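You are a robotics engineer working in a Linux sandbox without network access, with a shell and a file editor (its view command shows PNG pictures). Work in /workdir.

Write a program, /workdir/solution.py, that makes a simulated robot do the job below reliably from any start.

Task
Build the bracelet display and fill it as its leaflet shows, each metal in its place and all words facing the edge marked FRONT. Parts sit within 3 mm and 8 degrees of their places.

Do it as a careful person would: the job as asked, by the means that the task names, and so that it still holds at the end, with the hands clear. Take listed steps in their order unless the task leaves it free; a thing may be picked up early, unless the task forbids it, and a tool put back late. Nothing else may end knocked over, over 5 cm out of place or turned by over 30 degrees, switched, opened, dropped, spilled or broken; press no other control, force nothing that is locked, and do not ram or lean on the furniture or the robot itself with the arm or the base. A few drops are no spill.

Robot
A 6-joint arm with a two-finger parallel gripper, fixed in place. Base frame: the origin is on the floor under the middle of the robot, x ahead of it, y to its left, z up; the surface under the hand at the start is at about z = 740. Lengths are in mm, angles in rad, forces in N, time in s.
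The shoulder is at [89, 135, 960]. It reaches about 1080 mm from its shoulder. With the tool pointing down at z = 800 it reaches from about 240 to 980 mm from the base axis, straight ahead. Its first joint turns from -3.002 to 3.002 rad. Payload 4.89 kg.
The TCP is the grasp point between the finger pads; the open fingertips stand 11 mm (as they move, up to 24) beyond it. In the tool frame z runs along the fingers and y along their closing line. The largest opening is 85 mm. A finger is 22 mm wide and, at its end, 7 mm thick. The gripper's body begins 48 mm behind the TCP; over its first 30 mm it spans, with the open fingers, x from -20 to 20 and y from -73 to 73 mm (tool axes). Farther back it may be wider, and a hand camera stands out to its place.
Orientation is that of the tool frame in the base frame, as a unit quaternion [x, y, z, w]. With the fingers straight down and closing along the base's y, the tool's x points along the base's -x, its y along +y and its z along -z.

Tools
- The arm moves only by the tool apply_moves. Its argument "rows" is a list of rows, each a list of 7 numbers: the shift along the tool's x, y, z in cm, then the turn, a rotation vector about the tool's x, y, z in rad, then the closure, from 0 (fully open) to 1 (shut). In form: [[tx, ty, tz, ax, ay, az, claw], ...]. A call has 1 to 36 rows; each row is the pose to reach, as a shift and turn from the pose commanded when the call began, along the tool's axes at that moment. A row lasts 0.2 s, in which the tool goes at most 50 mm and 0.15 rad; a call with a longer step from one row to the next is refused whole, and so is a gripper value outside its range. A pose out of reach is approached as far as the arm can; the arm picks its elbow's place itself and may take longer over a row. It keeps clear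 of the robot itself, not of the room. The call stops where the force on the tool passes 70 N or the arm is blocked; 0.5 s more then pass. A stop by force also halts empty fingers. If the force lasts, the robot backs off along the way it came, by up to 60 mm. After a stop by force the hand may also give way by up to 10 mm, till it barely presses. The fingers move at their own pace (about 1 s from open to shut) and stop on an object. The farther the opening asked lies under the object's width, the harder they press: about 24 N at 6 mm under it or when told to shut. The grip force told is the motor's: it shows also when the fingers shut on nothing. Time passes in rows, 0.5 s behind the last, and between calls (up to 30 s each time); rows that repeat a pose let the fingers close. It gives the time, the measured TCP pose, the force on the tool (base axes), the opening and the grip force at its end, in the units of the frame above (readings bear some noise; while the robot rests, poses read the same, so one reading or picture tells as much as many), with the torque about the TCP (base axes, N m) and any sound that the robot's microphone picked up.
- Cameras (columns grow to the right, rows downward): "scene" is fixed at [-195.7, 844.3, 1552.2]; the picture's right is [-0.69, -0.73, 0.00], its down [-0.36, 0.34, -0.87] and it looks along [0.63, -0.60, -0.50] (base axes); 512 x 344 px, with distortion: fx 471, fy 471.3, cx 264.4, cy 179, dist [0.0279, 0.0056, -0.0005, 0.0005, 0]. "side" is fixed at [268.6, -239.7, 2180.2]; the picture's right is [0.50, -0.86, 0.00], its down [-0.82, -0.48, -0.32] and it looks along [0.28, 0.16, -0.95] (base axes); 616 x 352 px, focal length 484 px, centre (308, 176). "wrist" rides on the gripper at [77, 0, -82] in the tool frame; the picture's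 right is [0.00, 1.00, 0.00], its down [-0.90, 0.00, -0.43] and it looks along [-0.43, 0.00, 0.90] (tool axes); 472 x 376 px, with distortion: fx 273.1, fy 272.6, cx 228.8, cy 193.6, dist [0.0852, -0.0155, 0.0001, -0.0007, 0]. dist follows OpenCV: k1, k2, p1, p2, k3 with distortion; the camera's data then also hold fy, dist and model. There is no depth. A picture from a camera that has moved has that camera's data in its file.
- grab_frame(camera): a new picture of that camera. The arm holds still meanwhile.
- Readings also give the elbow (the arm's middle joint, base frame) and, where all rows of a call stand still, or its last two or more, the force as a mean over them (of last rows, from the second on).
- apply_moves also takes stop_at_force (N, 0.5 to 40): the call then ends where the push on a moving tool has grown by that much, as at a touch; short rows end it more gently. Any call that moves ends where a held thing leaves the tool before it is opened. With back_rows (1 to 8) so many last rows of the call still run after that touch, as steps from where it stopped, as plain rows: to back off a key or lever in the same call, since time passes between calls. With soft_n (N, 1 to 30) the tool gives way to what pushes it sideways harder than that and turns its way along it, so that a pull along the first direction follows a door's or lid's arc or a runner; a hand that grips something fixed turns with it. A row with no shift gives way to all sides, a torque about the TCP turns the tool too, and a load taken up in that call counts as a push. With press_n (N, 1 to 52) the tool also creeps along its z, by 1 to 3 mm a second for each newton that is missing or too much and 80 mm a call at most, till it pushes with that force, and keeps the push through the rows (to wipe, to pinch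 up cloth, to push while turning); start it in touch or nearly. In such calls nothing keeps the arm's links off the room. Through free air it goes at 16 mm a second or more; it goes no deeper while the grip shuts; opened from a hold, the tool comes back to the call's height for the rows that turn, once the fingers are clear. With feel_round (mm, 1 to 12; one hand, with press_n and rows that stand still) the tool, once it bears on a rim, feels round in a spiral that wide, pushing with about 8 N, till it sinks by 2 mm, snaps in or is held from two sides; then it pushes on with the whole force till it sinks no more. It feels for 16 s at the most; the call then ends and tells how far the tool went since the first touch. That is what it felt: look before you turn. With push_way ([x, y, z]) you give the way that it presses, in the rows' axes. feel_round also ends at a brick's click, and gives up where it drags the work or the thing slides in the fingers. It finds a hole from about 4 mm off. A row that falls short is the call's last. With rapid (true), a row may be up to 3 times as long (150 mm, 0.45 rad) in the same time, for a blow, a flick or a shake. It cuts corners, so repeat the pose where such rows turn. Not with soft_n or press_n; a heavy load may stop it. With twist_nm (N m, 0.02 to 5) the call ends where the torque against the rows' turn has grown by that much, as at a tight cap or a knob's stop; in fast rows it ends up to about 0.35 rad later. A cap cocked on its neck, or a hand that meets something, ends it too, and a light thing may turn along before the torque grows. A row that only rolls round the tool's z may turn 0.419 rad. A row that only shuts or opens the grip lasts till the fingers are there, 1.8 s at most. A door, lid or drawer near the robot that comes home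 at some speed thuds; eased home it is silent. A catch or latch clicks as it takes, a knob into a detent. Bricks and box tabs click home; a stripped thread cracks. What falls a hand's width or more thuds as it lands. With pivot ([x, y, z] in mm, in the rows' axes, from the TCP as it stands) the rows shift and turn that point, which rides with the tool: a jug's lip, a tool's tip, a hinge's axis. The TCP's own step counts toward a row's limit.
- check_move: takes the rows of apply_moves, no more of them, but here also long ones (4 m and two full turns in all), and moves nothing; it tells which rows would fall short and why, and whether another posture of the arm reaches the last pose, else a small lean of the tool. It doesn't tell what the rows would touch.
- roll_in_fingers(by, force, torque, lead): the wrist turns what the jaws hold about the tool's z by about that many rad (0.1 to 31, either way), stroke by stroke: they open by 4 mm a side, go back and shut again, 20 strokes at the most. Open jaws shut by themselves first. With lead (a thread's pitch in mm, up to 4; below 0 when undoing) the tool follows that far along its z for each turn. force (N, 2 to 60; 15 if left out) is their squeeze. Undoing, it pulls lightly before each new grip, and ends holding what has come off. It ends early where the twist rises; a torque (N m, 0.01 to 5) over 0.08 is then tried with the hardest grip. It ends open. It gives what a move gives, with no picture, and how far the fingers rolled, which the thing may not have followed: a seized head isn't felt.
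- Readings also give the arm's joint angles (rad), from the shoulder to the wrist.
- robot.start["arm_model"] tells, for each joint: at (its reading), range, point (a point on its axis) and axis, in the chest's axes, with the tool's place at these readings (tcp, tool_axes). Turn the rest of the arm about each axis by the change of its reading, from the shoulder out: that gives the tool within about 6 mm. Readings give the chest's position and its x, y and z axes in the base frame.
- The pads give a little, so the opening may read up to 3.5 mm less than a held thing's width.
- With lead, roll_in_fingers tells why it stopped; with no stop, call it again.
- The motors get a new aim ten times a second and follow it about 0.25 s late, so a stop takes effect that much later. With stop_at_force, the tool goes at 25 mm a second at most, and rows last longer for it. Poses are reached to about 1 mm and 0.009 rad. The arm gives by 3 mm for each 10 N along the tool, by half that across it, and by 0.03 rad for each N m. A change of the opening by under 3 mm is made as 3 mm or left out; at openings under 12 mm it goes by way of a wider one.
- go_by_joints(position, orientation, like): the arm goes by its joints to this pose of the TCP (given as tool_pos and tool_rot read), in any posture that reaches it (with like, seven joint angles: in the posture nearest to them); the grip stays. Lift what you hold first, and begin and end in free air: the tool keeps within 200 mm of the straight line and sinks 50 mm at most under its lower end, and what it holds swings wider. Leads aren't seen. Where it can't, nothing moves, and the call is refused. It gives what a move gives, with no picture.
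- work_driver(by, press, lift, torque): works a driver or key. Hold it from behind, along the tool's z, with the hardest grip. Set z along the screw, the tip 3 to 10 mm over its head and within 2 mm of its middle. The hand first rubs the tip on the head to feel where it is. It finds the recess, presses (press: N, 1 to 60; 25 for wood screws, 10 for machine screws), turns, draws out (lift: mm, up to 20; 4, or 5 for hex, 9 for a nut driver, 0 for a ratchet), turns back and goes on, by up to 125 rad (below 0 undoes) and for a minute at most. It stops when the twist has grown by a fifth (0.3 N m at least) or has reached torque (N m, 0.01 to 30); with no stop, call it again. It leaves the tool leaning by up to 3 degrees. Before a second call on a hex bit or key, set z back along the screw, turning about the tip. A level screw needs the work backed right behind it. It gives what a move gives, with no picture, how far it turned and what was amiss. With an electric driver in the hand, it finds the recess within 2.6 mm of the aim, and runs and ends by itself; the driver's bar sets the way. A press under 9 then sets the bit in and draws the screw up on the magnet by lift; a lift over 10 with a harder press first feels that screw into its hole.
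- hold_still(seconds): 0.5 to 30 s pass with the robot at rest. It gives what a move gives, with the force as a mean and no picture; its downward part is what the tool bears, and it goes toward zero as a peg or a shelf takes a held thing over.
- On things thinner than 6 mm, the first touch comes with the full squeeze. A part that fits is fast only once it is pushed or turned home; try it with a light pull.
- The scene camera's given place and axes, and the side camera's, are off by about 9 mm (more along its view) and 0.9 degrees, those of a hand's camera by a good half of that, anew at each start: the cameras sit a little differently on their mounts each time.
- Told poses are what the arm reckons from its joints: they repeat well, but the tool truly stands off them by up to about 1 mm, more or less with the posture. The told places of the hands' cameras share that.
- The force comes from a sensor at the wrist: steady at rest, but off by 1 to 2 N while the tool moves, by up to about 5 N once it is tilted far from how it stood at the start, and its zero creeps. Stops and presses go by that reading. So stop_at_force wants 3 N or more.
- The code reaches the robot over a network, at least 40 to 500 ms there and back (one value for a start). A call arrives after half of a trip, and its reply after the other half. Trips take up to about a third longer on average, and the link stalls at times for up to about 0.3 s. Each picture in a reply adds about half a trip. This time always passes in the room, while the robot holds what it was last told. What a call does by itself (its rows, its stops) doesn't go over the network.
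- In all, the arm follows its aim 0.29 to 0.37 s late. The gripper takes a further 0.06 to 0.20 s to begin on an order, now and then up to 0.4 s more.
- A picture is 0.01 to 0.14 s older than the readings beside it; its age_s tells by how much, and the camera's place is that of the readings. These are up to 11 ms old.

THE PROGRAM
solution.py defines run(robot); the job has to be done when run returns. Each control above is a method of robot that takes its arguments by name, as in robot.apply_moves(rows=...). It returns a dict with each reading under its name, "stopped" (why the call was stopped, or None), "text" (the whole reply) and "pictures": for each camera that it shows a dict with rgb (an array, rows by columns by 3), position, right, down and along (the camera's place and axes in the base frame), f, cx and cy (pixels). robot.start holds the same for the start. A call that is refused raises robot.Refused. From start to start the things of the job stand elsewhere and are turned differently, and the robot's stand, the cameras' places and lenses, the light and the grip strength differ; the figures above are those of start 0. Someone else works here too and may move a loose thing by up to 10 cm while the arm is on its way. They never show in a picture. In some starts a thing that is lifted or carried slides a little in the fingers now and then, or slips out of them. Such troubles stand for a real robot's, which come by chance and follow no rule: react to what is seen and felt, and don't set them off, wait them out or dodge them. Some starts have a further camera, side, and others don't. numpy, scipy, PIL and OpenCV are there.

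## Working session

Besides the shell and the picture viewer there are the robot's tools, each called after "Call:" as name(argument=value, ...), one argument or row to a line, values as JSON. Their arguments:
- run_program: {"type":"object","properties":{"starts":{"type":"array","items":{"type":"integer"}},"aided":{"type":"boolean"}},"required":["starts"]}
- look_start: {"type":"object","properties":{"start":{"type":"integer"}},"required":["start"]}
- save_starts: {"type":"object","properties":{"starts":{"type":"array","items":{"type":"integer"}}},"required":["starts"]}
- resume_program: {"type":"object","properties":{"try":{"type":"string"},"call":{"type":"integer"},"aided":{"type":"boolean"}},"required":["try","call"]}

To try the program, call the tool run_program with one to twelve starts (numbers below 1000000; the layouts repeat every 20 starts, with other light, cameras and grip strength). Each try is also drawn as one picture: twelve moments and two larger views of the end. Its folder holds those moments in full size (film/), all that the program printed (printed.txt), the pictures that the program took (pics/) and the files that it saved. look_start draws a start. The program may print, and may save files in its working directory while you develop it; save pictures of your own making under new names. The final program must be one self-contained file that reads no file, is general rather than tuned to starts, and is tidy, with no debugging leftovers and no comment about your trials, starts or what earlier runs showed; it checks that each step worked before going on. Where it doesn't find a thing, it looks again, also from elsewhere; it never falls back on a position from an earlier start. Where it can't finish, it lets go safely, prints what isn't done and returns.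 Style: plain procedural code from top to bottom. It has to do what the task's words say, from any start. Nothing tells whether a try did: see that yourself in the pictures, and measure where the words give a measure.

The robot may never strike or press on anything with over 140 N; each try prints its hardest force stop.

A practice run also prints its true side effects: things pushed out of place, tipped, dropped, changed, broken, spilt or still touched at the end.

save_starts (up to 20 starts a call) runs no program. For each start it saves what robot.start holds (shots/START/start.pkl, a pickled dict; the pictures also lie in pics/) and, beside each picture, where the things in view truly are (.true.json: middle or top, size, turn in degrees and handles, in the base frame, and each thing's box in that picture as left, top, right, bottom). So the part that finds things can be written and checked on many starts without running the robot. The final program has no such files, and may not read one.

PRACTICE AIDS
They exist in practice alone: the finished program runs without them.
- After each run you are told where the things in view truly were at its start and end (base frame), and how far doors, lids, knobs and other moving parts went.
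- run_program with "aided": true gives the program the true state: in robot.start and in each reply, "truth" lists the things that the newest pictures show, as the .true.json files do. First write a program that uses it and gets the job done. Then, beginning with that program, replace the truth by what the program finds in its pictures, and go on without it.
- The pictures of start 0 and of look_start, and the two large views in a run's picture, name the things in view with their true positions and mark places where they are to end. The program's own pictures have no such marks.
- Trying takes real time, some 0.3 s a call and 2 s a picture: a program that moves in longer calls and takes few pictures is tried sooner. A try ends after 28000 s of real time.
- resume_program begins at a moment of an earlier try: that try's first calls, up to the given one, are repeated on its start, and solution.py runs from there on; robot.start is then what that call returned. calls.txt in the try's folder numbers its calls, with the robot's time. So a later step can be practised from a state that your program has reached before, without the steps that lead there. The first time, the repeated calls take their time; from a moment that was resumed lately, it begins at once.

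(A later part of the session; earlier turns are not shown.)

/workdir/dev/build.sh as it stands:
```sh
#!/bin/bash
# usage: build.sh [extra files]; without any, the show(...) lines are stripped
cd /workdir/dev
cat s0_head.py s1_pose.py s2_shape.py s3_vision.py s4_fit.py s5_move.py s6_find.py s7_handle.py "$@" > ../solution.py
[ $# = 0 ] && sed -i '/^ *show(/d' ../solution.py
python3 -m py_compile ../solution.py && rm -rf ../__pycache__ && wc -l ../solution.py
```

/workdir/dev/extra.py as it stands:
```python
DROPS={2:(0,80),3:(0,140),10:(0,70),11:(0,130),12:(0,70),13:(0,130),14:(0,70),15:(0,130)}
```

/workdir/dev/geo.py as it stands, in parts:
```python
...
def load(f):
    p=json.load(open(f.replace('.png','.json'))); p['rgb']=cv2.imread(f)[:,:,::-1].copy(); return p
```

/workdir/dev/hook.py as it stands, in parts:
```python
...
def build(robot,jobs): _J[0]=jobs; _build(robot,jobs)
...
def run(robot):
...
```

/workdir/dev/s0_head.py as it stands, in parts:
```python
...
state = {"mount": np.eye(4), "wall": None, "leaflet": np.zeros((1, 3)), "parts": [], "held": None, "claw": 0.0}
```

```bash
cd /workdir/dev; cat s6*.py
```

```text
# ---------------------------------------------------------------- finding the parts

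COUNT = {"board": 1, "tray": 1, "side": 2, "step": 2, "sign": 1, "former": 6, "cuff": 6}
# The heights over the table at which each kind is laid out.
LAID_OUT = {"board": (0,), "tray": (0,), "side": (24,), "step": (18,), "sign": (12,),
            "former": (0, BOARD_HEIGHT), "cuff": (0, BOARD_HEIGHT)}
# The ways in which a part can be put down on level ground, upright first. A step is laid flat from its end.
RESTS = {"side": [pose(z=13), pose(z=5, pitch=90), pose(z=5, pitch=-90)],
         "step": [pose(), pose(z=118.6, pitch=-68), pose(z=16, roll=180)],
         "former": [pose(), pose(z=20.1, roll=90), pose(z=20.1, roll=-90), pose(z=26, roll=180)],
         "cuff": [pose(), pose(z=23.2, roll=90), pose(z=19.5, roll=-90)]}
# The pitches and rolls at which a fallen part is looked for.
LEANS = {"side": [(0, 0), (0, 15), (0, -15), *((way * pitch, 0) for pitch in (20, 45, 70, 90) for way in (1, -1))],
         "step": [(0, 0), *((way * pitch, turn * roll) for way in (1, -1) for turn in (1, -1)
                                      for pitch, roll in ((10, 0), (20, 0), (0, 25), (0, 55), (0, 90), (12, 25)))],
         "sign": [(0, roll) for roll in (0, 45, -45, 90, -90)],
         "former": [(30, 0), (60, 0), *((0, roll) for roll in (0, 30, 60, 90, 135, 180))],
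         "cuff": [(30, 0), (-30, 0), (65, 0), (-65, 0), *((0, roll) for roll in (0, 30, -30, 60, -60, 90, -90))]}
# Up to which turn, and in which steps.
FALLEN_TURNS = {"side": (360, 4), "step": (180, 3), "sign": (360, 3), "former": (360, 15), "cuff": (360, 15)}
# The agreement from which on a part counts as found.
CONFIRMED = {"board": 0.45, "tray": 0.45, "side": 0.42, "step": 0.38, "sign": 0.4, "former": 0.33, "cuff": 0.28}
# Points inside those kinds of parts that have a colour of their own.
INSIDE = {"former": patch((-17, 17), (-7, 7), 13, 5), "step": patch((-100, 100), (-18, 18), 4.5, 9),
          "sign": transform(pose(roll=90), patch((-100, 100), (6, 38), 0, 8)),
          "side": transform(pose(pitch=-90), patch((5, 55), (0, 80), 0, 8))}
# How the viewpoints are moved from one survey of the table to the next.
SURVEY_SHIFTS = ((0, 0), (-80, 60), (60, 30))
# How each metal tints what it mirrors.
TINTS = {"aluminium": (0.0, 0.0), "brass": (0.47, -1.2), "copper": (0.85, -0.62)}


def parts_of(kind):
    return [part for part in state["parts"] if part["kind"] == kind]


def display():
    """The plinth and what has been put in place on it."""
    return [part for part in state["parts"] if part["placed"]]


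def bodies_of(parts):
    return [(SHAPES[part["kind"]], part["pose"]) for part in parts]


def hiding(*parts):
    """The other known parts, which may hide these."""
    return bodies_of(all_but(state["held"], *parts))


def lettering(views, T, points):
    """How much the brightness varies over these points of a part, as it does where words stand."""
    colours = colours_at(views, T, points)
    return np.std(brightness(colours)) if len(colours) > 30 else 0.0


def sign_words(views, T):
    facing = [view for view in views if transform(inverse(T), camera_of(view)[:3, 3])[1] < -40]
    return lettering(facing, T @ pose(roll=90), patch((-100, 100), (14, 32), 2.5, 3.3))


def tints_of(cuff, views):
    """Compares the colours on a cuff's wall with those of the ground that the wall mirrors."""
    T, rows, tints = cuff["pose"], oval_edges(29.8, 22.3, 7.5, np.linspace(130, 410, 57), [(1, 0)]), []
    for view in views:
        to_eye = transform(inverse(T), camera_of(view)[:3, 3]) - rows[:, :3]
        slant = (to_eye * rows[:, 6:9]).sum(1) / np.linalg.norm(to_eye, axis=1)
        out, seen, both = np.sign(slant)[:, None] * rows[:, 6:9], np.abs(slant) > 0.25, []
        for points in (transform(T, rows[:, :3] + out), transform(T, rows[:, :3] + 9 * out - [0, 0, 7.5])):
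            pixels, inside = project(view, points)
            seen &= inside & ~blocked(view, points, hiding(cuff))
            both.append(tint_of(sample(view["image"], pixels)))
        tints.append((both[0] - both[1])[seen])
    return np.vstack(tints)


def name_metals(cuffs, views):
    """Adds what the views show of these cuffs' colours, and shares the metals out, two cuffs to each."""
    for cuff in cuffs:
        if not cuff["handled"]:
            cuff["tints"] = np.vstack([cuff.get("tints", np.zeros((1, 2))), tints_of(cuff, views)])
    cuffs, metals = parts_of("cuff"), 2 * list(TINTS)
    if cuffs:
        misfit = [[np.sum((np.median(cuff["tints"], axis=0) - TINTS[metal]) ** 2)
                   + 100 * (cuff["handled"] and cuff["metal"] != metal) for metal in metals] for cuff in cuffs]
        for i, j in zip(*linear_sum_assignment(misfit)):
            cuffs[i]["metal"] = metals[j]


def middle_of(kind, T):
    return transform(T, [0, 0, SHAPES[kind]["points"][:, 2].max() / 2])


def intrusion(kind, T):
    """How deep a part at this pose would reach into the table or into a known part."""
    points = transform(T, SHAPES[kind]["points"])
    depths = [TABLE - points[:, 2].min()]
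    for shape, other in hiding():
        local = transform(inverse(other), points)[:, None]
        depths.append(np.minimum(local - shape["boxes"][:, 0], shape["boxes"][:, 1] - local).min(-1).max(initial=0))
    return max(depths)


def looks_right(kind, views, T):
    """Whether a part can lie at this pose, and the colours there suit its kind."""
    if kind in ("board", "tray"):
        return apart(T, display()[0]["pose"])[0] > 200
    middle, twins = middle_of(kind, T), [middle_of(kind, other["pose"]) for other in parts_of(kind)]
    if (intrusion(kind, T) > 4 or cdist([middle[:2]], state["leaflet"][:, :2]).min() < 10
            or any(np.linalg.norm(middle - twin) < 12 for twin in twins)):
        return False
    if kind not in ("former", "sign"):
        return True
    colours = colours_at(views, T, INSIDE[kind], hiding())
    return len(colours) > 10 and np.median(colours[:, 0]) < 0.45 * state["plinth_red"]


def stands_apart(kind, T):
    """Whether no known part has its middle at, over or under that of a part at this pose."""
    return kind in ("board", "tray") or all(
        np.hypot(*(middle_of(kind, T) - middle_of(other["kind"], other["pose"]))[:2]) > (30 if kind == other["kind"] else 22)
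        for other in all_but(*parts_of("board"), *parts_of("tray")))


def fit_loose(kind, views, guess, others):
    """Fits a loose part: lying as laid out if it may be, else level at any height, or else anyhow."""
    laid_out = [pose(*guess[:2, 3], TABLE + height, yaw_of(guess)) for height in LAID_OUT[kind]
                if abs(guess[2, 3] - TABLE - height) < 12 and tilt_of(guess) < 25]
    level = [levelled(guess)] if tilt_of(guess) < 25 and not laid_out else []
    return fit(kind, views, [(laid_out, LYING), (level, LEVEL), ([guess], LOOSE)], others)


def add_part(kind, T, views):
    if kind == "sign":
        T = max(T, T @ pose(yaw=180), key=lambda turned: sign_words(views, turned))
    state["parts"].append({"kind": kind, "pose": T, "home": T, "metal": None, "placed": False, "handled": False,
                           "fallen": False, "failed": []})
    if kind in INSIDE:
        state["parts"][-1]["colour"] = np.median(colours_at(views, T, INSIDE[kind]), axis=0)


def discover(kind, views):
    """Adds the parts of a kind that the views show lying as laid out, and that aren't known yet."""
    fits = []
    for view in views:
        for _, guess in search(view, kind, 1.1 * (camera_of(view)[2, 3] - TABLE), [pose(z=np.mean(LAID_OUT[kind]))], 8):
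            if not any(apart(guess, T)[0] < 8 and score > CONFIRMED[kind] + 0.1 for T, score in fits):
                fits.append(fit_loose(kind, views, guess, hiding()))
    for T, score in sorted(fits, key=lambda pair: -pair[1]):
        if (score > CONFIRMED[kind] and len(parts_of(kind)) < COUNT[kind]
                and stands_apart(kind, T) and looks_right(kind, views, T)):
            add_part(kind, T, views)
            show(f"found {kind} {score:.2f}", T)


def refit(part, views):
    """Fits a part anew; tells whether the views confirm it."""
    kind = part["kind"]
    if part["placed"]:
        T, score = fit(kind, views, [([part["pose"]], SEATED), ([part["pose"]], LOOSE)], hiding(part))
    else:
        T, score = fit_loose(kind, views, part["pose"], hiding(part))
    show(f"  refit {kind} {score:.2f}", T, part["pose"])
    if score > CONFIRMED[kind] - 0.08:
        part["pose"] = T
    return score > CONFIRMED[kind] - 0.08


def tell_way_up(part, views):
    """Sets a step's pose by whether the views show its pegs."""
    part["pose"] = max(part["pose"], part["pose"] @ pose(z=STEP_THICKNESS, roll=180),
                       key=lambda T: agreement("pegs", views, T, hiding(part)) + 0.17 * (tilt_of(T) > 120))
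    show(f"  way up {tilt_of(part['pose']):.0f} {agreement('pegs', views, part['pose'], hiding(part)):.2f}")


def in_sight(part, views):
    """Whether a view has nearly all of a part in it."""
    points = transform(part["pose"], SHAPES[part["kind"]]["edges"][::4, :3])
    return any(np.mean(project(view, points)[1] & ~blocked(view, points, hiding(part))) > 0.8 for view in views)


def take_stock(views, kinds):
    """Forgets the loose parts that are gone from their places, and adds those that are new."""
    for kind in kinds:
        for part in parts_of(kind):
            if not part["placed"] and in_sight(part, views) and not refit(part, views):
                if part["handled"]:
                    part["fallen"] = True
                else:
                    state["parts"] = all_but(part)
        if len(parts_of(kind)) < COUNT[kind]:
            discover(kind, views)
    name_metals(parts_of("cuff"), views)
    show("  metals " + " ".join(f"{c['metal'][:2]}{np.round(np.median(c['tints'], axis=0), 2)}" for c in parts_of("cuff")))


def find_plinth(robot):
    """Finds the plinth and its FRONT, and calibrates the wrist camera on it; tells whether that worked."""
    for _ in range(4):
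        scene = make_view(robot.grab_frame(camera="scene")["pictures"]["scene"])
        score, T = search(scene, "plinth", 700, [pose()], 1, 4.0)[0]
        view = views_round(robot, T[:3, 3], [(0, 0, 0, 370, 0)])[0] if score > 0.45 else look(robot)
        _, T = search(view, "plinth", 400, [pose()], 1, 3.0)[0]
        views = [view, *views_round(robot, T[:3, 3], [(0, -60, 0, 300, 25), (0, -170, 0, 330, 0), (0, -50, -110, 230, 0),
                                                      (-40, 0, 0, 190, 0), (0, 50, 90, 230, 0), (0, 170, 0, 330, 0)])]
        T, score = calibrate(views, T)
        if score > 0.62:
            front = patch((-22, 22), (-90, -80), PLINTH_HEIGHT, 1.5)
            add_part("plinth", max(T, T @ pose(yaw=180), key=lambda turned: lettering(views, turned, front)), views)
            state["parts"][0]["placed"], state["table"] = True, pose(*T[:3, 3], bearing(T[:, 3]))
            state["plinth_red"] = np.median(colours_at(views, T, patch((-90, 90), (-70, 70), PLINTH_HEIGHT, 20))[:, 0])
            ground = colours_at(views, state["table"], patch((-220, -150), (-120, 120), 0, 10))
            state["table_tint"] = np.median(tint_of(ground), axis=0)
            show(f"plinth {score:.2f}", state["parts"][0]["pose"])
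            return True
    return False


def find_surroundings(robot):
    """Finds the wall at the table's right edge and the leaflet behind the plinth, to keep off them."""
    centre, views = state["table"][:3, 3], []
    for spots in ([(20, 0, 0, 400, 10), (-20, -280, -10, 440, 0)], [(0, -300, -60, 400, 0), (60, 80, 0, 400, 0)]):
        views += views_round(robot, centre, spots)
        wall_rise, wall = border(views[1:], state["table"] @ pose(y=-570), bareness, 400, 80, 180)
        card_rise, card = border(views, state["table"] @ pose(220, yaw=-90), brightness, 410, 130, 110)
        if wall_rise > 0.3 and card_rise > 0.8:
            break
    if wall_rise > 0.3:
        state["wall"], state["table"] = wall, pose(*centre, yaw_of(wall))
    if card_rise > 0.8:
        state["leaflet"] = transform(card @ pose(roll=59), patch((-220, 220), (0, 330), 0, 12))
    show(f"wall {wall_rise:.2f} leaflet {card_rise:.2f}", wall)


def survey(robot, shift):
    """Takes stock of the parts to the left and right of the plinth, from viewpoints moved by `shift`."""
    centre = transform(state["table"], [*shift, 0])
    views = views_round(robot, centre, [(x, y, 0, 260, 0) for x, y in (
        (130, -210), (130, -370), (-10, -370), (-150, -370), (-150, -210), (-10, -210))])
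    take_stock(views, ("board", "former", "cuff"))
    views = views_round(robot, centre, [(-90, 290, 0, 350, 0), (-30, 350, 30, 300, 15), (80, 300, -30, 300, 0)])
    take_stock(views, ("tray", "side", "step", "sign"))


def views_near(robot, place, kind, spread):
    distance = 250 if kind in ("former", "cuff") else 340
    return views_round(robot, place, [(-spread, -spread, 0, distance, 0), (-spread, spread, 0, distance, 10),
                                      (spread, spread / 2, 0, distance, 0), (spread, -spread, 0, distance, 0)])


def views_from_behind(robot):
    """Views of the back of the plinth that reach under the upper step."""
    plinth = display()[0]["pose"]
    return [view_from(robot, viewpoint(transform(plinth, [x, 40, 25]), yaw_of(plinth) - 90, 240, lean))
            for x, lean in ((50, 10), (50, 35), (-50, 35), (-50, 10))]


def look_round(robot, part):
    """Takes stock of the parts near one that wasn't as expected."""
    views = views_near(robot, part["pose"][:3, 3], part["kind"], 60)
    take_stock(views, ("former", "cuff") if part["kind"] in ("former", "cuff") else ("side", "step", "sign"))


def narrowed(view, part):
    """The view with an interest only in edges that border on a part's colour and belong to no known part."""
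    interest = np.ones(view["image"].shape[:2], np.uint8)
    if "colour" in part:
        similar = likeness(view["image"], part["colour"]) * (1 - bareness(view["image"])) > 0.3
        interest = cv2.dilate(cv2.morphologyEx(np.uint8(similar), cv2.MORPH_OPEN, np.ones((2, 2))), np.ones((9, 9)))
    for other in state["parts"]:
        _, pixels, normals, _ = visible_edges(view, SHAPES[other["kind"]], other["pose"], hiding(other))
        along = 2.5 * normals[:, ::-1] * [1, -1]
        cv2.polylines(interest, np.int32(np.rint(np.stack([pixels - along, pixels + along], 1))), False, 0, 2)
    return {**view, "interest": np.float32(interest)}


def fallen_pose(part, views):
    """Where the views show a fallen part, at any height and lying any way, and the agreement there."""
    kind, start, views = part["kind"], part["last_held"], [narrowed(view, part) for view in views]
    middle, top = middle_of(kind, pose()), start[2, 3] - TABLE + 15
    leans = [pose(pitch=pitch, roll=roll) @ pose(*-middle) for pitch, roll in sorted(set(LEANS[kind]))]
    rests = [shifted(T, z=height - transform(T, SHAPES[kind]["points"])[:, 2].min())
             for T in leans for height in np.arange(4, np.clip(top, 5, 30 if kind == "side" else 125), 22)]
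    found = [pair for view in views for pair in search(view, kind, 220, rests, 2, 3.0, range(0, *FALLEN_TURNS[kind]))]
    guesses = [shifted(start, z=-drop) for drop in np.arange(0, top, 8)]
    for _, T in sorted(found, key=lambda pair: -pair[0]):
        if len(guesses) < 100 and not any(np.all(np.array(apart(T, other)) < 8) for other in guesses):
            guesses.append(T)

    def plausible(fits):
        fits = [(T, score) for T, score in fits if looks_right(kind, views, T)]
        return sorted(fits, key=lambda pair: np.linalg.norm(pair[0][:2, 3] - start[:2, 3]) / 2000 - pair[1])
    fits = [fit(kind, views, [([T], LOOSE)], hiding()) for T in guesses]
    for T, _ in plausible(fits)[:3]:
        about = pose(*middle_of(kind, T))
        nudged = [about @ pose(0, 0, 0, turn, lean) @ pose(yaw=-turn) @ inverse(about) @ T
                  for lean in (6, 15) for turn in range(0, 360, 45)]
        fits += [fit(kind, views, [([guess], LOOSE)], hiding()) for guess in nudged]
    return next(iter(plausible(fits)), (None, 0))


def hunt(robot, part):
    """Looks for a part that has fallen, and at what it may have hit: near by, behind the display, and farther off."""
    kind, place, state["parts"] = part["kind"], part["last_held"][:3, 3] - [0, 0, 25], all_but(part)
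    move(robot, within_reach(shifted(state["hand"], z=80)))
    grip(robot, 85)
    best = CONFIRMED[kind] - 0.1
    for spread in (60, None, 120, 190):
        views = views_near(robot, place, kind, spread) if spread else views_from_behind(robot)
        follow_display(views)
        for other in all_but(*display()):
            if in_sight(other, views):
                refit(other, views)
        T, score = fallen_pose(part, views)
        if score > best:
            best = score
            part.update(pose=T, fallen=False, failed=[])
            if kind == "step":
                tell_way_up(part, views)
        show(f"hunt {best:.2f}", part["pose"])
        if best > CONFIRMED[kind] + 0.15:
            break
    if not part["fallen"]:
        state["parts"].append(part)


def follow_display(views):
    """Moves the plinth and all that is on it to where the views show them; tells whether they do."""
    parts = display()
    motion = fit_motion(bodies_of(parts), views, parts[0]["pose"], LYING, hiding(*parts))
    score = max(agreement(part["kind"], views, motion @ part["pose"], hiding(part)) for part in parts)
    show(f"  display {score:.2f}", motion @ parts[0]["pose"], parts[0]["pose"])
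    if score > 0.25:
        for part in parts:
            part["pose"] = motion @ part["pose"]
    return score > 0.25


def find_display(robot):
    """Looks for the display from higher up, in case it has been moved."""
    plinth = display()[0]["pose"]
    views = views_near(robot, plinth[:3, 3], "plinth", 50)
    guesses = [T for view in views for _, T in search(view, "plinth", 220, [pose()], 2, 3.0)]
    T, score = fit("plinth", views, [([plinth], LYING), (guesses, LYING)])
    T = min(T, T @ pose(yaw=180), key=lambda turned: apart(plinth, turned)[1])
    if score > 0.35:
        for part in display():
            part["pose"] = T @ inverse(plinth) @ part["pose"]
    return follow_display(views)
```

```bash
cd /workdir/dev; cat s7*.py
```

```text
# ---------------------------------------------------------------- choosing a grasp

def grasps(holds, depths):
    """Hand poses in a part's frame, leaning every way about the closing line.

    A hold is a pose between the pads, with y along the closing line, the part's width there and a cost;
    a depth tells how far the fingertips reach past that point, and a cost.
    """
    return [{"hand": hold @ pose(pitch=pitch) @ pose(z=fingertip(width) - depth), "width": width, "cost": cost + more}
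            for hold, width, cost in holds for depth, more in depths for pitch in np.arange(-180, 180, 7.5)]


def oval_holds(a, b, z, slants):
    """Holds across an oval, for slants from its short axis with their costs."""
    return [(pose(0, 0, z, turn + side * slant), 2 * np.hypot(a * np.sin(np.radians(slant)), b * np.cos(np.radians(slant))), cost)
            for slant, cost in slants for side in ((1, -1) if slant % 90 else (1,)) for turn in (0, 180)]


GRASPS = {
    "side": grasps([(pose(0, 22, 53, 90), 10, 0), (pose(0, 22, 53, -90), 10, 5)], ((17, 0), (9, 1.5)))
    + grasps([(pose(0, 74.5, 88, yaw), 26, 8) for yaw in (0, 180)], ((4, 0), (-2.5, 0.5), (-5.5, 1), (-9, 3)))
    + grasps([(pose(0, y, z, roll=roll), width, cost) for roll in (90, -90)
              for y, z, width, cost in ((-3, 24.6, 75.2, 7), (-27, 6.5, 38.9, 7), (-57.5, 16.8, 33.6, 9))], ((4, 0), (1, 2))),
    "step": grasps([(pose(x, 0, 4.5, yaw), 54, abs(x) / 12) for x in (0, -34, 34, -68, 68) for yaw in (0, 180)],
                   ((11, 0), (3.5, 1.5), (1.5, 3)))
    + grasps([(pose(x, 0, 4.5, yaw), 54, 12) for x in (-98, 98) for yaw in (0, 180)], ((8, 0), (2, 2)))
    + grasps([(pose(0, y, 12.5, yaw), 16.2, 9 + abs(y) / 3) for y in (0, -7, 7) for yaw in (90, -90)], ((2.2, 0), (-2, 3))),
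    "sign": grasps([(pose(0, 0, 33, yaw), 4, 0) for yaw in (0, 180)], ((19, 0), (7, 1.5))),
    "former": grasps(oval_holds(27.4, 20.1, 13, ((0, 0), (30, 2.5), (55, 4), (90, 3))), ((10, 0), (4, 1), (-3, 3))),
    "cuff": grasps(oval_holds(30.7, 23.2, 7.5, ((60, 0), (54, 0.75), (48, 1.5), (72, 0), (90, 0))),
                   ((5, 0), (2, 1.5), (-1.5, 3), (-5, 5)))}


def room_at(hand, width, points):
    """The room that the hand has round a grasp; far below zero where the arm can't take the pose."""
    over = hand @ pose(z=35)
    if (abs(roll_of(hand)) > ROLL_LIMIT - 5 or tilt_of(hand) > 62 or max(stretch(hand), stretch(over)) > -3
            or np.hypot(*(arm_of(over)[0] - SHOULDER)[:2]) < 290):
        return -100.0
    return min(room_round(hand, hand_boxes(width + 7), points, 3.0), arm_room(hand, points) - 6,
               wall_room(hand, width) - 6, wall_room(over, width) - 6)


def steadied(T):
    """A part's pose as the jaws will set it: without a slight tilt, or, upside down, without rocking on its pegs."""
    if tilt_of(T) > 158:
        return levelled(T @ pose(roll=180)) @ pose(roll=180)
    return levelled(T) if tilt_of(T) < 3.5 else T


def best_grasp(part, targets, at=None):
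    """The best grasp both for picking a part, where it is or at another pose, and for placing it at one of the targets.

    It comes with that target and with a merit, which is under -100 where the hand has no room.
    """
    T, points = steadied(part["pose"] if at is None else at), obstacles(part)
    options, best, aloft = [], {"merit": -999.0, "room": -100.0}, pose(z=2 * TABLE)
    for grasp in GRASPS[part["kind"]]:
        lean = tilt_of(T @ grasp["hand"])
        if lean < 62:
            failures = sum(np.allclose(grasp["hand"][:3, :3], other[:3, :3], atol=0.2) for other in part["failed"])
            options += [(grasp["cost"] + 3 * failures + lean / 12 + tilt_of(target @ grasp["hand"]) / 5, grasp, target)
                        for target in targets if tilt_of(target @ grasp["hand"]) < 62]
    for cost, grasp, target in sorted(options, key=lambda option: option[0]):
        if 5 - cost <= best["merit"]:
            break
        hand, width = grasp["hand"], grasp["width"]
        if room_round(aloft @ hand, hand_boxes(width + 7), transform(aloft, SHAPES[part["kind"]]["points"])) < 1:
            continue
        room = room_at(T @ hand, width, points)
        room = min(room, room_at(target @ hand, width, points) + 1) if room > -100 else room
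        merit = min(room, 5) - 100 * (room < 0.7) - cost
        if merit > best["merit"]:
            best = {**grasp, "target": target, "merit": merit, "room": room}
    return best


# ---------------------------------------------------------------- picking

# How far a part goes down from first meeting its carrier until it is home.
ENTRY = {"side": 13, "step": 8, "sign": 18, "former": 7, "cuff": 26}
# How a held part may have moved, in the hand's frame: hardly, by sliding, or by sliding and tipping.
FIRM = leeway(0.05, 0.5, 0.05, 0.05, 0.05, 0.3)
SLID = leeway(3, 0.5, 4, 0.05, 0.05, 0.3)
TIPPED = leeway(3, 0.5, 4, 0.1, 6, 0.3)
# By how much a slip has to agree better to be believed. The camera sees the held sign edge-on, which shows none.
DOUBT = {"side": 0.1, "step": 0.12, "sign": 1.0, "former": 0.05, "cuff": 0.05}


def sight(robot, hand, kind, height):
    """Two views from the sides of the place under a hand pose, with the hand turned as it is there."""
    near = {"side": -10, "step": -50, "sign": -50}.get(kind, 35)
    return [view_from(robot, raised(hand @ pose(x, y, height), 15)) for x, y in ((near, -45), (75, 40))]


def hover_height(kind, grasp):
    """How far the hand has to go back from a grasp to have its fingertips clear of the part."""
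    points = transform(inverse(grasp["hand"]), SHAPES[kind]["points"])
    return points[np.abs(points[:, 0]) < 25, 2].max() + fingertip(grasp["width"]) + 12


def check_hold(robot):
    """Looks how the held part sits in the fingers now, compared with how it was gripped."""
    view, kind, gripped = look(robot), state["held"]["kind"], state["gripped"]
    view.update(told=inverse(state["hand"]) @ view["told"], tool=UPRIGHT, held=[])
    oval = leeway(0, 0, 0, 2, 0, 4) * (kind in ("former", "cuff"))
    shifts = [pose(x, 0, z) @ gripped for x, z in ((0, 4), (0, 0), (0, -4), (0, -9), (0, -14), (0, -19), (4, 0), (-4, 0))]
    pads = pose(z=10 - fingertip(state["opening"]))
    tips = [pads @ pose(z=z, pitch=pitch) @ inverse(pads) @ gripped for z in (0, -6) for pitch in (-24, -14, -6, 0, 6, 14, 24)]
    tiers = [([gripped], FIRM + oval), (shifts, SLID + oval), ([state["in_hand"], *tips], TIPPED + oval)]
    state["in_hand"], score = fit(kind, [view], tiers, (), pads, DOUBT[kind])
    show(f"  hold {score:.2f} {state['opening']}", inverse(pads) @ state["in_hand"] @ inverse(gripped) @ pads)


def is_covered(part):
    """Whether a step of the display hangs over a part."""
    own = transform(part["pose"], SHAPES[part["kind"]]["points"])
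    return any(cdist(own[:, :2], transform(step["pose"], SHAPES["step"]["points"])[:, :2]).min() < 6
               for step in display() if step["kind"] == "step" and step["pose"][2, 3] > own[:, 2].max() - 3)


def draw_out(robot, part):
    """Draws the held part out from under a step, towards the side from which the hand came."""
    plinth = display()[0]["pose"]
    way = plinth[:3, 1] * np.sign(transform(inverse(plinth) @ state["hand"], [0, 0, 200])[1] - 22.5)
    for rise in (4, 1, 1, 1, 0, 0, 0, 0):
        if not (state["held"] and is_covered(part) and creep(robot, shifted(state["hand"], *10 * way[:2], rise), 2.0, 10)):
            break


def lift(robot, part, width):
    """Lifts the part that the fingers have shut on; tells whether it stays in the hand."""
    gripped = inverse(state["hand"]) @ steadied(part["pose"])
    state.update(held=part, gripped=gripped, in_hand=gripped, width=width)
    part["handled"] = True
    check_hold(robot)
    state["gripped"] = state["in_hand"]
    draw_out(robot, part)
    creep(robot, shifted(state["hand"], z=28 + ENTRY[part["kind"]] * (part["kind"] in ("side", "sign"))), 2.5, 20)
    if state["held"]:
        check_hold(robot)
    return state["held"] is part


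def pick(robot, part, targets):
    """Takes a part in a way that suits one of these targets and lifts it; tells whether it is in the hand."""
    kind, metal, grasp = part["kind"], part["metal"], best_grasp(part, targets)
    views = sight(robot, steadied(part["pose"]) @ grasp["hand"], kind, hover_height(kind, grasp) + 10)
    if not refit(part, views):
        part["fallen"] = part["handled"]
        return False
    if kind == "cuff":
        name_metals([part], views)
    if kind == "step" and part["handled"]:
        tell_way_up(part, views)
    grasp = best_grasp(part, targets)
    show(f"  grasp merit {grasp['merit']:.1f} room {grasp['room']:.1f} w {grasp.get('width', 0):.0f}", grasp.get("hand"))
    if part["metal"] != metal or grasp["room"] < 0:
        return False
    width, hover = grasp["width"], hover_height(kind, grasp)
    grip(robot, width + (14 if width < 30 else 8))
    views.append(view_from(robot, steadied(part["pose"]) @ grasp["hand"] @ pose(z=hover)))
    if agreement(kind, views[-1:], part["pose"], hiding(part)) < 0.15 or not refit(part, views):
        return False
    hand = steadied(part["pose"]) @ grasp["hand"]
    if settle(robot, hand @ pose(z=hover - 8)) and creep(robot, hand, 2.5, 5):
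        grip(robot, 0)
        if abs(state["opening"] - width) < 1.3:
            return lift(robot, part, width)
    show(f"  missed: opening {state['opening']} for {width:.1f}, {state['stopped']}", state["hand"], hand)
    part["failed"].append(grasp["hand"])
    grip(robot, max(state["opening"], width + 10))
    move(robot, hand @ pose(z=hover), 10)
    return False


# ---------------------------------------------------------------- placing

# Offsets along and across the hand at which a part is tried again where it lands on a rim.
PROBES = [(0, 0), (1.2, 0), (-1.2, 0), (0, 1.1), (0, -1.1), (2.4, 0), (-2.4, 0), (0, 2.2), (0, -2.2), (0, 0)]


def alike(kind, T):
    """The poses that are the same to look at for a part of this kind."""
    return [T, T @ pose(yaw=180)] if kind in ("step", "former") else [T]


def place_of(job):
    return levelled(display()[0]["pose"]) @ job["place"]


def seats_of(job):
    """Where a part may go: by where the parts that carry it really are, and within its play towards its place."""
    seat, carriers = place_of(job), [other["part"] for other in job["on"]]
    if len(carriers) == 2:
        left, right = (transform(part["pose"], job["place"][:3, 3] - [0, 0, PLINTH_HEIGHT]) for part in carriers)
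        seat = pose(*(left + right) / 2, bearing(right - left))
    elif carriers:
        T = min(alike(carriers[0]["kind"], levelled(carriers[0]["pose"])), key=lambda T: apart(T, seat)[1])
        seat = T @ inverse(job["on"][0]["place"]) @ job["place"]
    return alike(job["kind"], shifted(seat, *(place_of(job) - seat)[:3, 3] * [0.35, 0.35, 1]))


def sight_seat(robot, job, hand):
    """Measures the display and a job's carriers, with the hand turned as it will be there."""
    views = sight(robot, hand, job["kind"], ENTRY[job["kind"]] + 25)
    if not follow_display(views) and find_display(robot):
        return
    for carrier in job["on"]:
        if in_sight(carrier["part"], views):
            refit(carrier["part"], views)


def best_target(targets):
    """The target that suits the way the part is held, and the room that the hand has there."""
    points = obstacles()
    hands = [target @ inverse(state["in_hand"]) for target in targets]
    rooms = [room_at(hand, state["width"], points) for hand in hands]
    best = np.argmax([min(room, 5) - abs(roll_of(hand)) / 500 - tilt_of(hand) / 20 for room, hand in zip(rooms, hands)])
    return targets[best], rooms[best]


def stops_on_way(start, target):
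    """Poses low over the table that bring a part in from FRONT; from behind they lead round the robot's side."""
    plinth, table = levelled(display()[0]["pose"]), state["table"]
    ends = transform(inverse(plinth), [start[:3, 3], target[:3, 3]])
    stops = [(transform(plinth, [x, min(y, -150), 38]), target) for x, y, _ in ends]
    if ends[0, 1] > max(abs(ends[0, 0]), 120):
        corners = transform(inverse(table), [start[:3, 3], stops[1][0]])
        stops[:1] = [(transform(table, [-215, y, 38]), steadied(start)) for _, y, _ in corners]
    return [shifted(T, *(place - T[:3, 3])) for place, T in stops]


def carry(robot, target):
    """Takes the held part to a pose, and looks how it is held; tells whether it got there.

    What goes high up on the display is kept low for as long as may be.
    """
    part = state["held"]
    if part["kind"] in ("step", "former", "cuff") and np.hypot(*(target - part["pose"])[:2, 3]) > 110:
        for stop in stops_on_way(part["pose"], target):
            if not travel(robot, raised(stop @ inverse(state["in_hand"]), 20)):
                return False
        check_hold(robot)
    if not travel(robot, target @ inverse(state["in_hand"])):
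        return False
    check_hold(robot)
    return True


def touch_down(robot, aim, entry, depth):
    """Feels the way down to a hand pose, and up to `depth` beyond it; tells whether the part met something."""
    if not settle(robot, shifted(aim, z=entry + 22)):
        return False
    if creep(robot, shifted(aim, z=entry + 4), 2.0, 4) and settle(robot, shifted(aim, z=entry + 4)):
        creep(robot, shifted(aim, z=-depth), 1.0, 4)
    return bool(state["held"] and state["stopped"])


def lower(robot, target, entry, offsets, rims):
    """Lowers the held part onto a target, trying these offsets while it lands on a rim; tells whether it is down.

    It is down where the touch comes as low as the grip suggests, just where the picture of the hold
    suggests, or well below an earlier touch. `rims` collects the heights of those.
    """
    for x, y in offsets:
        if not state["held"] or not carry(robot, shifted(target, z=entry + 22)):
            return False
        hand = target @ inverse(state["in_hand"])
        if room_at(hand, state["width"], obstacles()) < -1:
            return False
        slide = (hand @ state["gripped"])[2, 3] - target[2, 3]
        aim = shifted(hand, *levelled(hand)[:3, :3] @ [x, y, 0])
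        touched = touch_down(robot, aim, entry, 8 + max(slide, 0))
        show(f"  down {x} {y} {touched} slide {slide:.1f}", state["hand"], hand)
        height, allowed = state["hand"][2, 3] - hand[2, 3], max(entry / 2, 3.5)
        if touched and (height + slide < allowed or abs(height) < 2.5 or state["hand"][2, 3] < max(rims) - 0.7 * entry - 1):
            return True
        rims.append(state["hand"][2, 3] if touched else 0)
        if state["held"]:
            move(robot, shifted(aim, z=entry + 22), 8)
    return False


def insert(robot, job):
    """Brings the held part into its place; tells whether it went home."""
    rims = [0]
    for offsets in ([(0, 0), (0, 0)], PROBES):
        target, room = best_target(seats_of(job))
        if room < -1:
            return False
        if offsets is PROBES:
            sight_seat(robot, job, shifted(target, z=15) @ inverse(state["in_hand"]))
        if lower(robot, best_target(seats_of(job))[0], ENTRY[job["kind"]], offsets, rims):
            return True
        if not state["held"]:
            return False
    return False


def release(robot):
    """Lets go and draws the hand back."""
    state["held"] = None
    grip(robot, state["opening"] + 8)
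    move(robot, state["hand"] @ pose(z=45), 8)


def free_spot(robot, length, width):
    """The middle of a bare patch of the table between the display and the robot, with room round it."""
    frame = state["table"] @ pose(-220, yaw=90)
    views, points = views_round(robot, frame[:3, 3], [(0, 0, 0, 380, 0)]), obstacles()
    ground = patch((-length / 2, length / 2), (-width / 2, width / 2), 0, 10)
    box = np.array([[[-length / 2, -width / 2, -99], [length / 2, width / 2, 0]]])

    def merit(T):
        bare = np.nan_to_num(measure_at(views, transform(T, ground), bareness)) > 0.3
        room = room_round(shifted(T, z=60), box, points, 9)
        return bare.mean() + min(room, 10) / 10 + room / 200 - apart(frame, T)[0] / 2000
    return max((frame @ pose(*place) for place in patch((-200, 200), (-60, 60), 0, 20)), key=merit)


def resting_places(robot, part):
    """Poses in which to put a part down meanwhile: upright, lying so that it can be set upright, and lying anyhow."""
    kind = part["kind"]
    if kind == "sign":
        return [[part["home"]]]
    spot = free_spot(robot, *{"side": (230, 190), "step": (400, 90)}.get(kind, (110, 100)))
    turns = (0, 180) if kind == "step" else range(0, 360, 45)
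    upright, lying = ([spot @ pose(yaw=turn) @ shifted(rest, *-middle_of(kind, rest)[:2]) for turn in turns for rest in rests]
                      for rests in (RESTS[kind][:1], RESTS[kind][1:]))
    return [upright, [T for T in lying if best_grasp(part, upright, T)["merit"] > -100], lying]


def lay_flat(robot):
    """Lowers a step that stands on one end along the arc about that end; it swivels between the pads meanwhile."""
    start, pads = state["hand"], pose(z=10 - fingertip(state["opening"]))
    foot = min(transform(state["held"]["pose"], [[-128, 0, 0], [128, 0, 0]]), key=lambda end: end[2])
    arm = (start @ pads)[:3, 3] - foot
    length, rise = np.linalg.norm(arm), np.degrees(np.arctan2(arm[2], np.hypot(*arm[:2])))
    poses = []
    for share in np.linspace(0, 1, 37)[1:]:
        place = (pose(*foot, bearing(arm), -3.5 - (rise - 3.5) * (1 - share)) @ pose(length))[:3, 3]
        hand = between(start, levelled(start), share)
        poses.append(shifted(hand, *(place - (hand @ pads)[:3, 3])))
    send(robot, poses, stop_at_force=25)
    if state["held"]:
        state["held"]["pose"] = state["held"]["last_held"] = pose(*foot[:2], TABLE, bearing(arm)) @ pose(128)


def put_down(robot, places):
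    """Puts the held part down in the first of the lists of poses that the hand has room for, or else as it is."""
    entry = 16 if state["held"]["kind"] == "sign" else 0
    for targets in filter(None, places):
        target, room = best_target(targets)
        if room > -1 and lower(robot, target, entry, PROBES if entry else PROBES[:2], [0]):
            break
        if not state["held"]:
            return
    else:
        travel(robot, raised(shifted(state["hand"], *(places[0][0][:2, 3] - state["hand"][:2, 3])), 25))
        for _ in range(5):
            if not creep(robot, shifted(state["hand"], z=-60), 2.0, 4):
                break
    if state["held"] and state["held"]["kind"] == "step" and abs(state["held"]["pose"][2, 0]) > 0.8:
        lay_flat(robot)
    if state["held"]:
        release(robot)


# ---------------------------------------------------------------- the job

def leaflet():
    """The leaflet's steps in their order: each part's kind, metal and place, and the steps that carry it."""
    def job(name, kind, place, on=(), metal=None):
        return {"name": name, "kind": kind, "place": place, "on": on, "metal": metal, "part": None, "attempts": 0}
    sides = [job(f"{name} side", "side", pose(x, 0, PLINTH_HEIGHT)) for name, x in (("left", -SIDE_X), ("right", SIDE_X))]
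    steps = [job(f"{name} step", "step", pose(0, y, z), sides) for name, y, z in (("lower", -57.5, 44), ("upper", 22.5, 80))]
    formers = [job(f"{name} former of the {step['name']}", "former", step["place"] @ pose(x, 0, STEP_THICKNESS), [step])
               for step in steps for name, x in zip(("left", "middle", "right"), PEG_X)]
    cuffs = [job(f"{metal} cuff on the {former['name']}", "cuff", former["place"], [former], metal)
             for former, metal in zip(formers, ("aluminium", "brass", "copper", "copper", "aluminium", "brass"))]
    cuffs.sort(key=lambda cuff: cuff["metal"])
    return [*reversed(sides), *steps, *formers, *cuffs, job("sign", "sign", pose(0, 74.6, 115), sides)]


def is_done(job):
    return job["part"] is not None


def sits_within(job, part, distance, angle):
    """Whether a part is this near to a job's place."""
    kind, T = job["kind"], part["pose"]
    return any(np.linalg.norm(middle_of(kind, T) - middle_of(kind, place)) < distance and apart(T, place)[1] < angle
               for place in alike(kind, place_of(job)))


def next_part(job):
    """The loose part to take for a job: one that has been moved before, else the one that is easiest to take."""
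    parts = [part for part in parts_of(job["kind"]) if not part["placed"] and part["metal"] == job["metal"]]
    return max(parts, key=lambda part: (part["handled"], best_grasp(part, seats_of(job))["merit"]), default=None)


def turn_over(robot, part):
    """Moves a part that can't go into its place directly to where it can be taken better."""
    places = resting_places(robot, part)
    for i, targets in enumerate(places):
        if best_grasp(part, targets)["merit"] > -100:
            if pick(robot, part, targets):
                put_down(robot, places[i:])
            return


def judge(robot, job, part, hand):
    """Looks closely how a part sits, and ticks the job off if it sits well."""
    views, T = sight(robot, hand, job["kind"], 50), part["pose"]
    follow_display(views)
    if abs(T[2, 3] - place_of(job)[2, 3]) < 3 and tilt_of(T) < 6:
        part["pose"] = pose(*T[:2, 3], place_of(job)[2, 3], yaw_of(T))
    part["placed"] = True
    found = refit(part, views)
    if found and job["kind"] == "step":
        tell_way_up(part, views)
    part["placed"] = found and sits_within(job, part, *((2.3, 5.5) if job["attempts"] < 4 else (3, 8)))
    job["part"] = part if part["placed"] else None
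    show(f"  placed {part['placed']}", part["pose"], place_of(job))


def place_part(robot, job, part):
    """Picks a part, puts it in its place and looks how it sits."""
    grasp = best_grasp(part, seats_of(job))
    if "hand" in grasp and sits_within(job, part, 4, 10):
        judge(robot, job, part, grasp["target"] @ grasp["hand"])
    if is_done(job):
        return
    if grasp["merit"] < -100 or (tilt_of(part["pose"]) > 30 and job["kind"] != "sign"):
        turn_over(robot, part)
        return
    sight_seat(robot, job, grasp["target"] @ grasp["hand"])
    if best_grasp(part, seats_of(job))["merit"] < -100 or not pick(robot, part, seats_of(job)):
        return
    if insert(robot, job):
        hand = state["hand"]
        release(robot)
        judge(robot, job, part, hand)
    elif state["held"]:
        put_down(robot, resting_places(robot, part))


def review(jobs, views):
    """Takes back the steps whose parts aren't in their places any more; a part that carries others is in its place."""
    for job in reversed(jobs):
        carries = any(is_done(other) and any(job is carrier for carrier in other["on"]) for other in jobs)
        part = job["part"]
        if part and not carries and in_sight(part, views):
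            if not (refit(part, views) and sits_within(job, part, 3, 8)):
                part["placed"], job["part"] = False, None
            show(f"  final {job['name']} {part['placed']}", part["pose"], place_of(job))


def work_on(robot, job):
    """Makes one attempt at a step of the leaflet."""
    job["attempts"] += 1
    part = next_part(job)
    if part is None:
        survey(robot, SURVEY_SHIFTS[job["attempts"] % 3])
        job["attempts"] += 1
        return
    show(f"== {job['name']}", part["pose"])
    place_part(robot, job, part)
    if not is_done(job) and not part["fallen"]:
        grip(robot, 85)
        look_round(robot, part)


def inspect(robot, jobs):
    """Looks over the whole display."""
    grip(robot, 85)
    views = views_round(robot, display()[0]["pose"][:3, 3] + [0, 0, 50], [
        (0, -60, 0, 240, 0), (-60, 0, 0, 230, 15), (0, 60, 0, 240, 0), (40, 0, 0, 270, 0)])
    follow_display(views)
    review(jobs, views)


def build(robot, jobs):
    """Works through the leaflet in its order, going back to any step that has come undone."""
    while True:
        fallen = [part for part in state["parts"] if part["fallen"]]
        for part in fallen:
            hunt(robot, part)
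        if fallen or all(map(is_done, jobs)):
            inspect(robot, jobs)
        job = next((job for job in jobs if not is_done(job)), None)
        if job is None or job["attempts"] >= 12:
            return
        work_on(robot, job)


def run(robot):
    note(robot.start)
    first = make_view(robot.start["pictures"]["wrist"])
    state["tool_in_camera"] = inverse(first["told"]) @ state["hand"] @ UPRIGHT
    jobs = leaflet()
    if find_plinth(robot):
        find_surroundings(robot)
        for shift in SURVEY_SHIFTS:
            if any(len(parts_of(job["kind"])) < COUNT[job["kind"]] for job in jobs):
                survey(robot, shift)
        build(robot, jobs)
    missing = [job["name"] for job in jobs if not is_done(job)]
    print("Not done: " + "; ".join(missing) if missing else "The display is built and filled.")
```

```bash
cd /workdir/dev; cat hook.py; cat t_g.py; cat rep.py
```

```text
# ---- dev hook
import pickle, time as _time, sys as _sys
_LOG=[]; _look=look; _run=run; _SN={}; _J=[None]; DROPS={}; RESUME=None
def _flush(last=False):
    k=(len(_LOG)-1)//50
    if _LOG and (last or len(_LOG)%50==0):
        pickle.dump(_LOG[50*k:],open(f'log{k:02d}.pkl','wb'))
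        for i in range(50*k,len(_LOG)): _LOG[i]=None
def look(robot):
    v=_look(robot); e={k:x for k,x in v.items() if k not in ('image','held','interest')}; e['rgb']=robot._pic['rgb']; e['truth']=robot._truth
    f=_sys._getframe(1); e['by']=f.f_code.co_name+'<'+f.f_back.f_code.co_name
    e['state']=pickle.loads(pickle.dumps(state)); e['n']=robot._n; _LOG.append(e)
    e['i']=len(_LOG)-1; _flush()
    return v
class _R:
    def __init__(s,r): s._r=r; s.start=r.start; s.Refused=r.Refused; s._n=0; s._truth=None; s._calls=open('trace.txt','w')
    def __getattr__(s,n):
        def f(**k):
            o=getattr(s._r,n)(**k); s._n+=1
            if n=='grab_frame' and k['camera']=='wrist': s._pic=o['pictures'][k['camera']]; s._truth=o.get('truth'); print(s._n,'look',len(_LOG),file=s._calls)
            elif 'tool_pos' in o:
                fr=_sys._getframe(1); names=[]
                while fr and len(names)<4:
                    if fr.f_code.co_name not in ('<genexpr>','follow','send','_send','<listcomp>'): names.append(fr.f_code.co_name)
                    fr=fr.f_back
                print(s._n,'<'.join(names),len(k.get('rows',[])),k.get('stop_at_force',''),o['time'],o['tool_pos'],o['force'],o['grip_width'],o['finger_force'],(o['stopped'] or '')[:50],o.get('sound') or o.get('sounds') or '',file=s._calls)
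                if o['stopped'] and 'as much as was asked' not in o['stopped']: show('STOP '+'<'.join(names)+' '+o['stopped'][:70])
            s._calls.flush()
            return o
        return f
_build=build; _work_on=work_on; _hunt=hunt; _travel=travel; _follow=follow
def build(robot,jobs): _J[0]=jobs; _build(robot,jobs)
def _snap(robot): _SN[robot._n]=pickle.dumps((state,_J[0])); show(f'snap {robot._n}')
def work_on(robot,job): _snap(robot); state['_job']=job['name']; _work_on(robot,job)
def hunt(robot,part): _snap(robot); _hunt(robot,part); _truths(robot,part)
def _truths(robot,part):
    t=robot._truth; t=t.get('things',t) if isinstance(t,dict) else t
    key={'side':'side','step':'step','sign':'sign','former':'former','cuff':'wide cuff'}[part['kind']]
    c=[x for x in t or [] if isinstance(x,dict) and key in x.get('name','')]
    m=middle_of(part['kind'],part['pose'])
    if c:
        x=min(c,key=lambda x:np.linalg.norm(np.array(x['centre'])-m)); show(f"  truth near {np.round(m)}: "+str({k:v for k,v in x.items() if k in ('centre','yaw','tilt')})[:160])
_send=send; _carry=carry; _D={'t':None}; _rng=np.random.default_rng(0)
def carry(robot,target):
    job=[j for j in _J[0] if j['name']==state['_job']][0]; n=[j['name'] for j in _J[0]].index(job['name']); _D['t']=None
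    if DROPS.get(n) and np.linalg.norm((target-place_of(job))[:2,3])<8 and np.linalg.norm((target-state['held']['pose'])[:2,3])>60:
        lo,hi=DROPS.pop(n); _D['t']=(target,_rng.uniform(lo,hi))
    r=_carry(robot,target); _D['t']=None; return r
def send(robot,poses,**o):
    part=state['held']
    if part and _D['t']:
        target,dist=_D['t']; d=[np.linalg.norm((T@state['in_hand']-target)[:2,3]) for T in poses]
        k=next((i for i,x in enumerate(d) if x<=dist+.5),None)
        if k is not None:
            _D['t']=None; back=inverse(state['hand']@UPRIGHT); c=float(np.clip(1-(state['opening']+8)/85.3,0,1))
            k=max(k-1,0); P=list(poses[:k+3]); P+=[P[-1]]*2; P=P[:36]
            rows=[[*map(float,s[:3]/10),*map(float,s[3:]),state['claw'] if i<k else c] for i,s in enumerate(to_step(back@T@UPRIGHT) for T in P)]
            note(robot.apply_moves(rows=rows)); part['pose']=part['last_held']=state['hand']@state['in_hand']
            state['claw']=c; state['held']=None; part['fallen']=True; _send(robot,[state['hand']]*3)
            show(f'TEST drop {part["kind"]} {dist:.0f} d',part['pose'],place_of([j for j in _J[0] if j['name']==state['_job']][0])); return False
    return _send(robot,poses,**o)
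def run(robot):
    global _rng
    t=_time.process_time(); R=_R(robot); _rng=np.random.default_rng(int(np.asarray(robot.start['pictures']['wrist']['rgb']).sum()))
    try:
        if RESUME:
            st,jobs=pickle.loads(RESUME[1]); state.update(st); [p.setdefault('last_held',p['pose']) for p in state['parts']]; R._n=RESUME[0]; build(R,jobs); print('left',[j['name'] for j in jobs if not is_done(j)][:1])
        else: _run(R)
    finally:
        _flush(len(_LOG)%50>0); pickle.dump(_SN,open('snaps.pkl','wb')); pickle.dump(state,open('state.pkl','wb')); print('cpu',round(_time.process_time()-t))
_dbg=open('dbg.txt','w')
def show(name, T=None, ref=None):
    if T is None: print(f"[{len(_LOG)-1}]",name,file=_dbg); return
    if ref is not None:
        D=inverse(ref)@T
        if abs(yaw_of(D))>150: D=D@pose(yaw=180)
        T=D; name+=' d'
    import warnings; warnings.simplefilter('ignore')
    e=Rotation.from_matrix(T[:3,:3]).as_euler('ZYX',degrees=True)
    print(f"[{len(_LOG)-1}]",name,'%.1f %.1f %.1f | %.1f %.1f %.1f'%(*T[:3,3],*e),file=_dbg); _dbg.flush()
_print=print
def print(*a,**k):
    if 'file' in k: return _print(*a,**k)
    _print(*a,file=_dbg); _dbg.flush()
    _print(*a[:1] if len(str(a))<150 else [str(a[0])[:120]],*a[1:])
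# t_g.py RUN snap : grasp options for the handled loose part at a snapshot
from t_hunt import *
import time
run=glob.glob('/workdir/runs/'+sys.argv[1])[0]; st,jobs=pickle.loads(pickle.load(open(run+'/snaps.pkl','rb'))[int(sys.argv[2])]); state.update(st)
job=next(j for j in jobs if not is_done(j)); part=next_part(job); print(job['name'],txt(part['pose']),'in display',txt(inverse(display()[0]['pose'])@part['pose']))
if len(sys.argv)>3: part['pose']=eval(sys.argv[3])
def rep(n,g): print(n,'merit %.1f room %.1f'%(g['merit'],g['room']),'w',g.get('width'),txt(g.get('hand')),'lean',g.get('hand') is not None and (round(tilt_of(steadied(part['pose'])@g['hand'])),round(tilt_of(g['target']@g['hand']))))
t=time.time(); rep('seat',best_grasp(part,seats_of(job)))
G['free_spot']=lambda r,l,w: state['table']@pose(-220,40,yaw=90)
for i,P in enumerate(resting_places(None,part)): rep(f'rest{i} n={len(P)}',best_grasp(part,P))
print(round(time.time()-t,1),'s')
# rep.py runs : short report of the debug logs
import sys,glob,re
for run in sum((sorted(glob.glob('/workdir/runs/'+r),key=lambda x:(x[:17],int(x.split('start')[1].split('_')[0]))) for r in sys.argv[1:]),[]):
    L=open(run+'/dbg.txt').read().splitlines(); o=[]; job=''; seen={}; F={}
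    for l in L:
        t=l.split('] ',1)[-1].strip(); i=l.split(']')[0][1:] if l.startswith('[') else ''
        n=[float(x) for x in re.findall(r'-?\d+\.\d+',t)]
        if t.startswith('=='):
            job=re.sub(r' -?\d.*','',t[3:]).replace(' of the','').replace(' on the','').replace(' step','').replace(' former',' f'); seen[job]=seen.get(job,0)+1
        elif t.startswith(('missed','hunt','The ','placed False','STOP','TEST','truth','A move')) and 'built' not in t: o.append(f'{i} {job}: {t[:130]}')
        elif t.startswith('down') and (abs(n[-4])>2.5 or 'False' in t): o.append(f'{i} {job}: {t[:80]}')
        elif t.startswith('hold') and (max(map(abs,n[-6:-3]))>2 or max(map(abs,n[-3:]))>4.5 or n[0]<.2): o.append(f'{i} {job}: {t}')
        elif t.startswith('final') and 'False' in t: o.append(f'{i} {t}')
        elif t.startswith('display') and (n[0]<.28 or max(map(abs,n[1:3]))>2): o.append(f'{i} {job}: {t}')
        if t.startswith('placed True'): F[job]=n
        if t.startswith('final') and 'True' in t: F[t.split('True')[0]]=n
    F=list(F.values())
    print(run[14:],L[-2][:40],L[-1],'| max mm %.1f deg %.1f'%(max([sum(x*x for x in f[:3])**.5 for f in F]+[0]),max([max(map(abs,f[3:])) for f in F]+[0])),'| retries',{k:v for k,v in seen.items() if v>1})
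    for x in o[:int(__import__('os').environ.get('N',14))]: print('    ',x)
```

```bash
cd /workdir/dev; cat > mk.py <<'E'
# mk.py [DROPS-literal] [run call]... : dev build with forced drops and/or resume snapshots (chosen by nearest hand pose)
import sys,pickle,glob,subprocess
a=sys.argv[1:]; s=''
if a and a[0].startswith('{'): s+=f'DROPS={a.pop(0)}\n'
if a: s+="RESUME=["+",".join(f"({c},{pickle.load(open(glob.glob('/workdir/runs/'+r)[0]+'/snaps.pkl','rb'))[int(c)]!r})" for r,c in zip(a[::2],a[1::2]))+"]\n"
open('/workdir/dev/extra.py','w').write(s); subprocess.run(['/workdir/dev/build.sh','hook.py','extra.py'])
E
python3 - <<'E'
import re
s=open('/workdir/dev/hook.py').read()
s=s.replace("st,jobs=pickle.loads(RESUME[1]); state.update(st);","RS=min(RESUME,key=lambda r:np.linalg.norm(pickle.loads(r[1])[0]['hand'][:3,3]-robot.start['tool_pos'])); st,jobs=pickle.loads(RS[1]); state.update(st);").replace("R._n=RESUME[0]","R._n=RS[0]")
open('/workdir/dev/hook.py','w').write(s)
E
grep -n "RESUME" hook.py; N=40 python3 rep.py '022_start12'; grep -n "grasp merit\|missed" /workdir/runs/022_start12/dbg.txt | tail -20; ls /workdir/runs | tail
```

```text
4:_LOG=[]; _look=look; _run=run; _SN={}; _J=[None]; DROPS={}; RESUME=None
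67:        if RESUME:
68:            RS=min(RESUME,key=lambda r:np.linalg.norm(pickle.loads(r[1])[0]['hand'][:3,3]-robot.start['tool_pos'])); st,jobs=pickle.loads(RS[1]); state.update(st); [p.setdefault('last_held',p['pose']) for p in state['parts']]; R._n=RS[0]; build(R,jobs); print('left',[j['name'] for j in jobs if not is_done(j)][:1])
022_start12 Not done: lower step; upper step; left f cpu 171 | max mm 0.5 deg 0.1 | retries {'lower': 12}
     25 right side: down 0 0 True slide 0.0 d 0.3 -0.7 10.5 | -0.1 0.2 0.4
     46 lower: TEST drop step 30 d d -0.2 0.1 29.6 | -0.1 -0.1 -0.1
     50 lower: hunt 0.56 454.2 323.2 749.2 | 144.0 0.2 -20.2
     50 lower: truth near [453. 321. 757.]: {'centre': [453.0, 321.0, 758.0], 'yaw': 144.0, 'tilt': 21}
28:[21]   grasp merit 5.0 room 6.8 w 10 0.0 22.0 60.5 | 90.0 0.0 0.0
43:[32]   grasp merit 5.0 room 50.0 w 10 0.0 22.0 60.5 | 90.0 0.0 0.0
56:[42]   grasp merit 5.0 room 7.3 w 54 0.0 0.0 13.9 | 0.0 0.0 0.0
84:[58]   grasp merit -107.1 room -2.4 w 54 0.0 0.0 23.4 | 0.0 0.0 0.0
020_start27
020_start28
021_start0
021_start3
021_start5
021_start6
022_start11
022_start12
022_start16
022_start9
```

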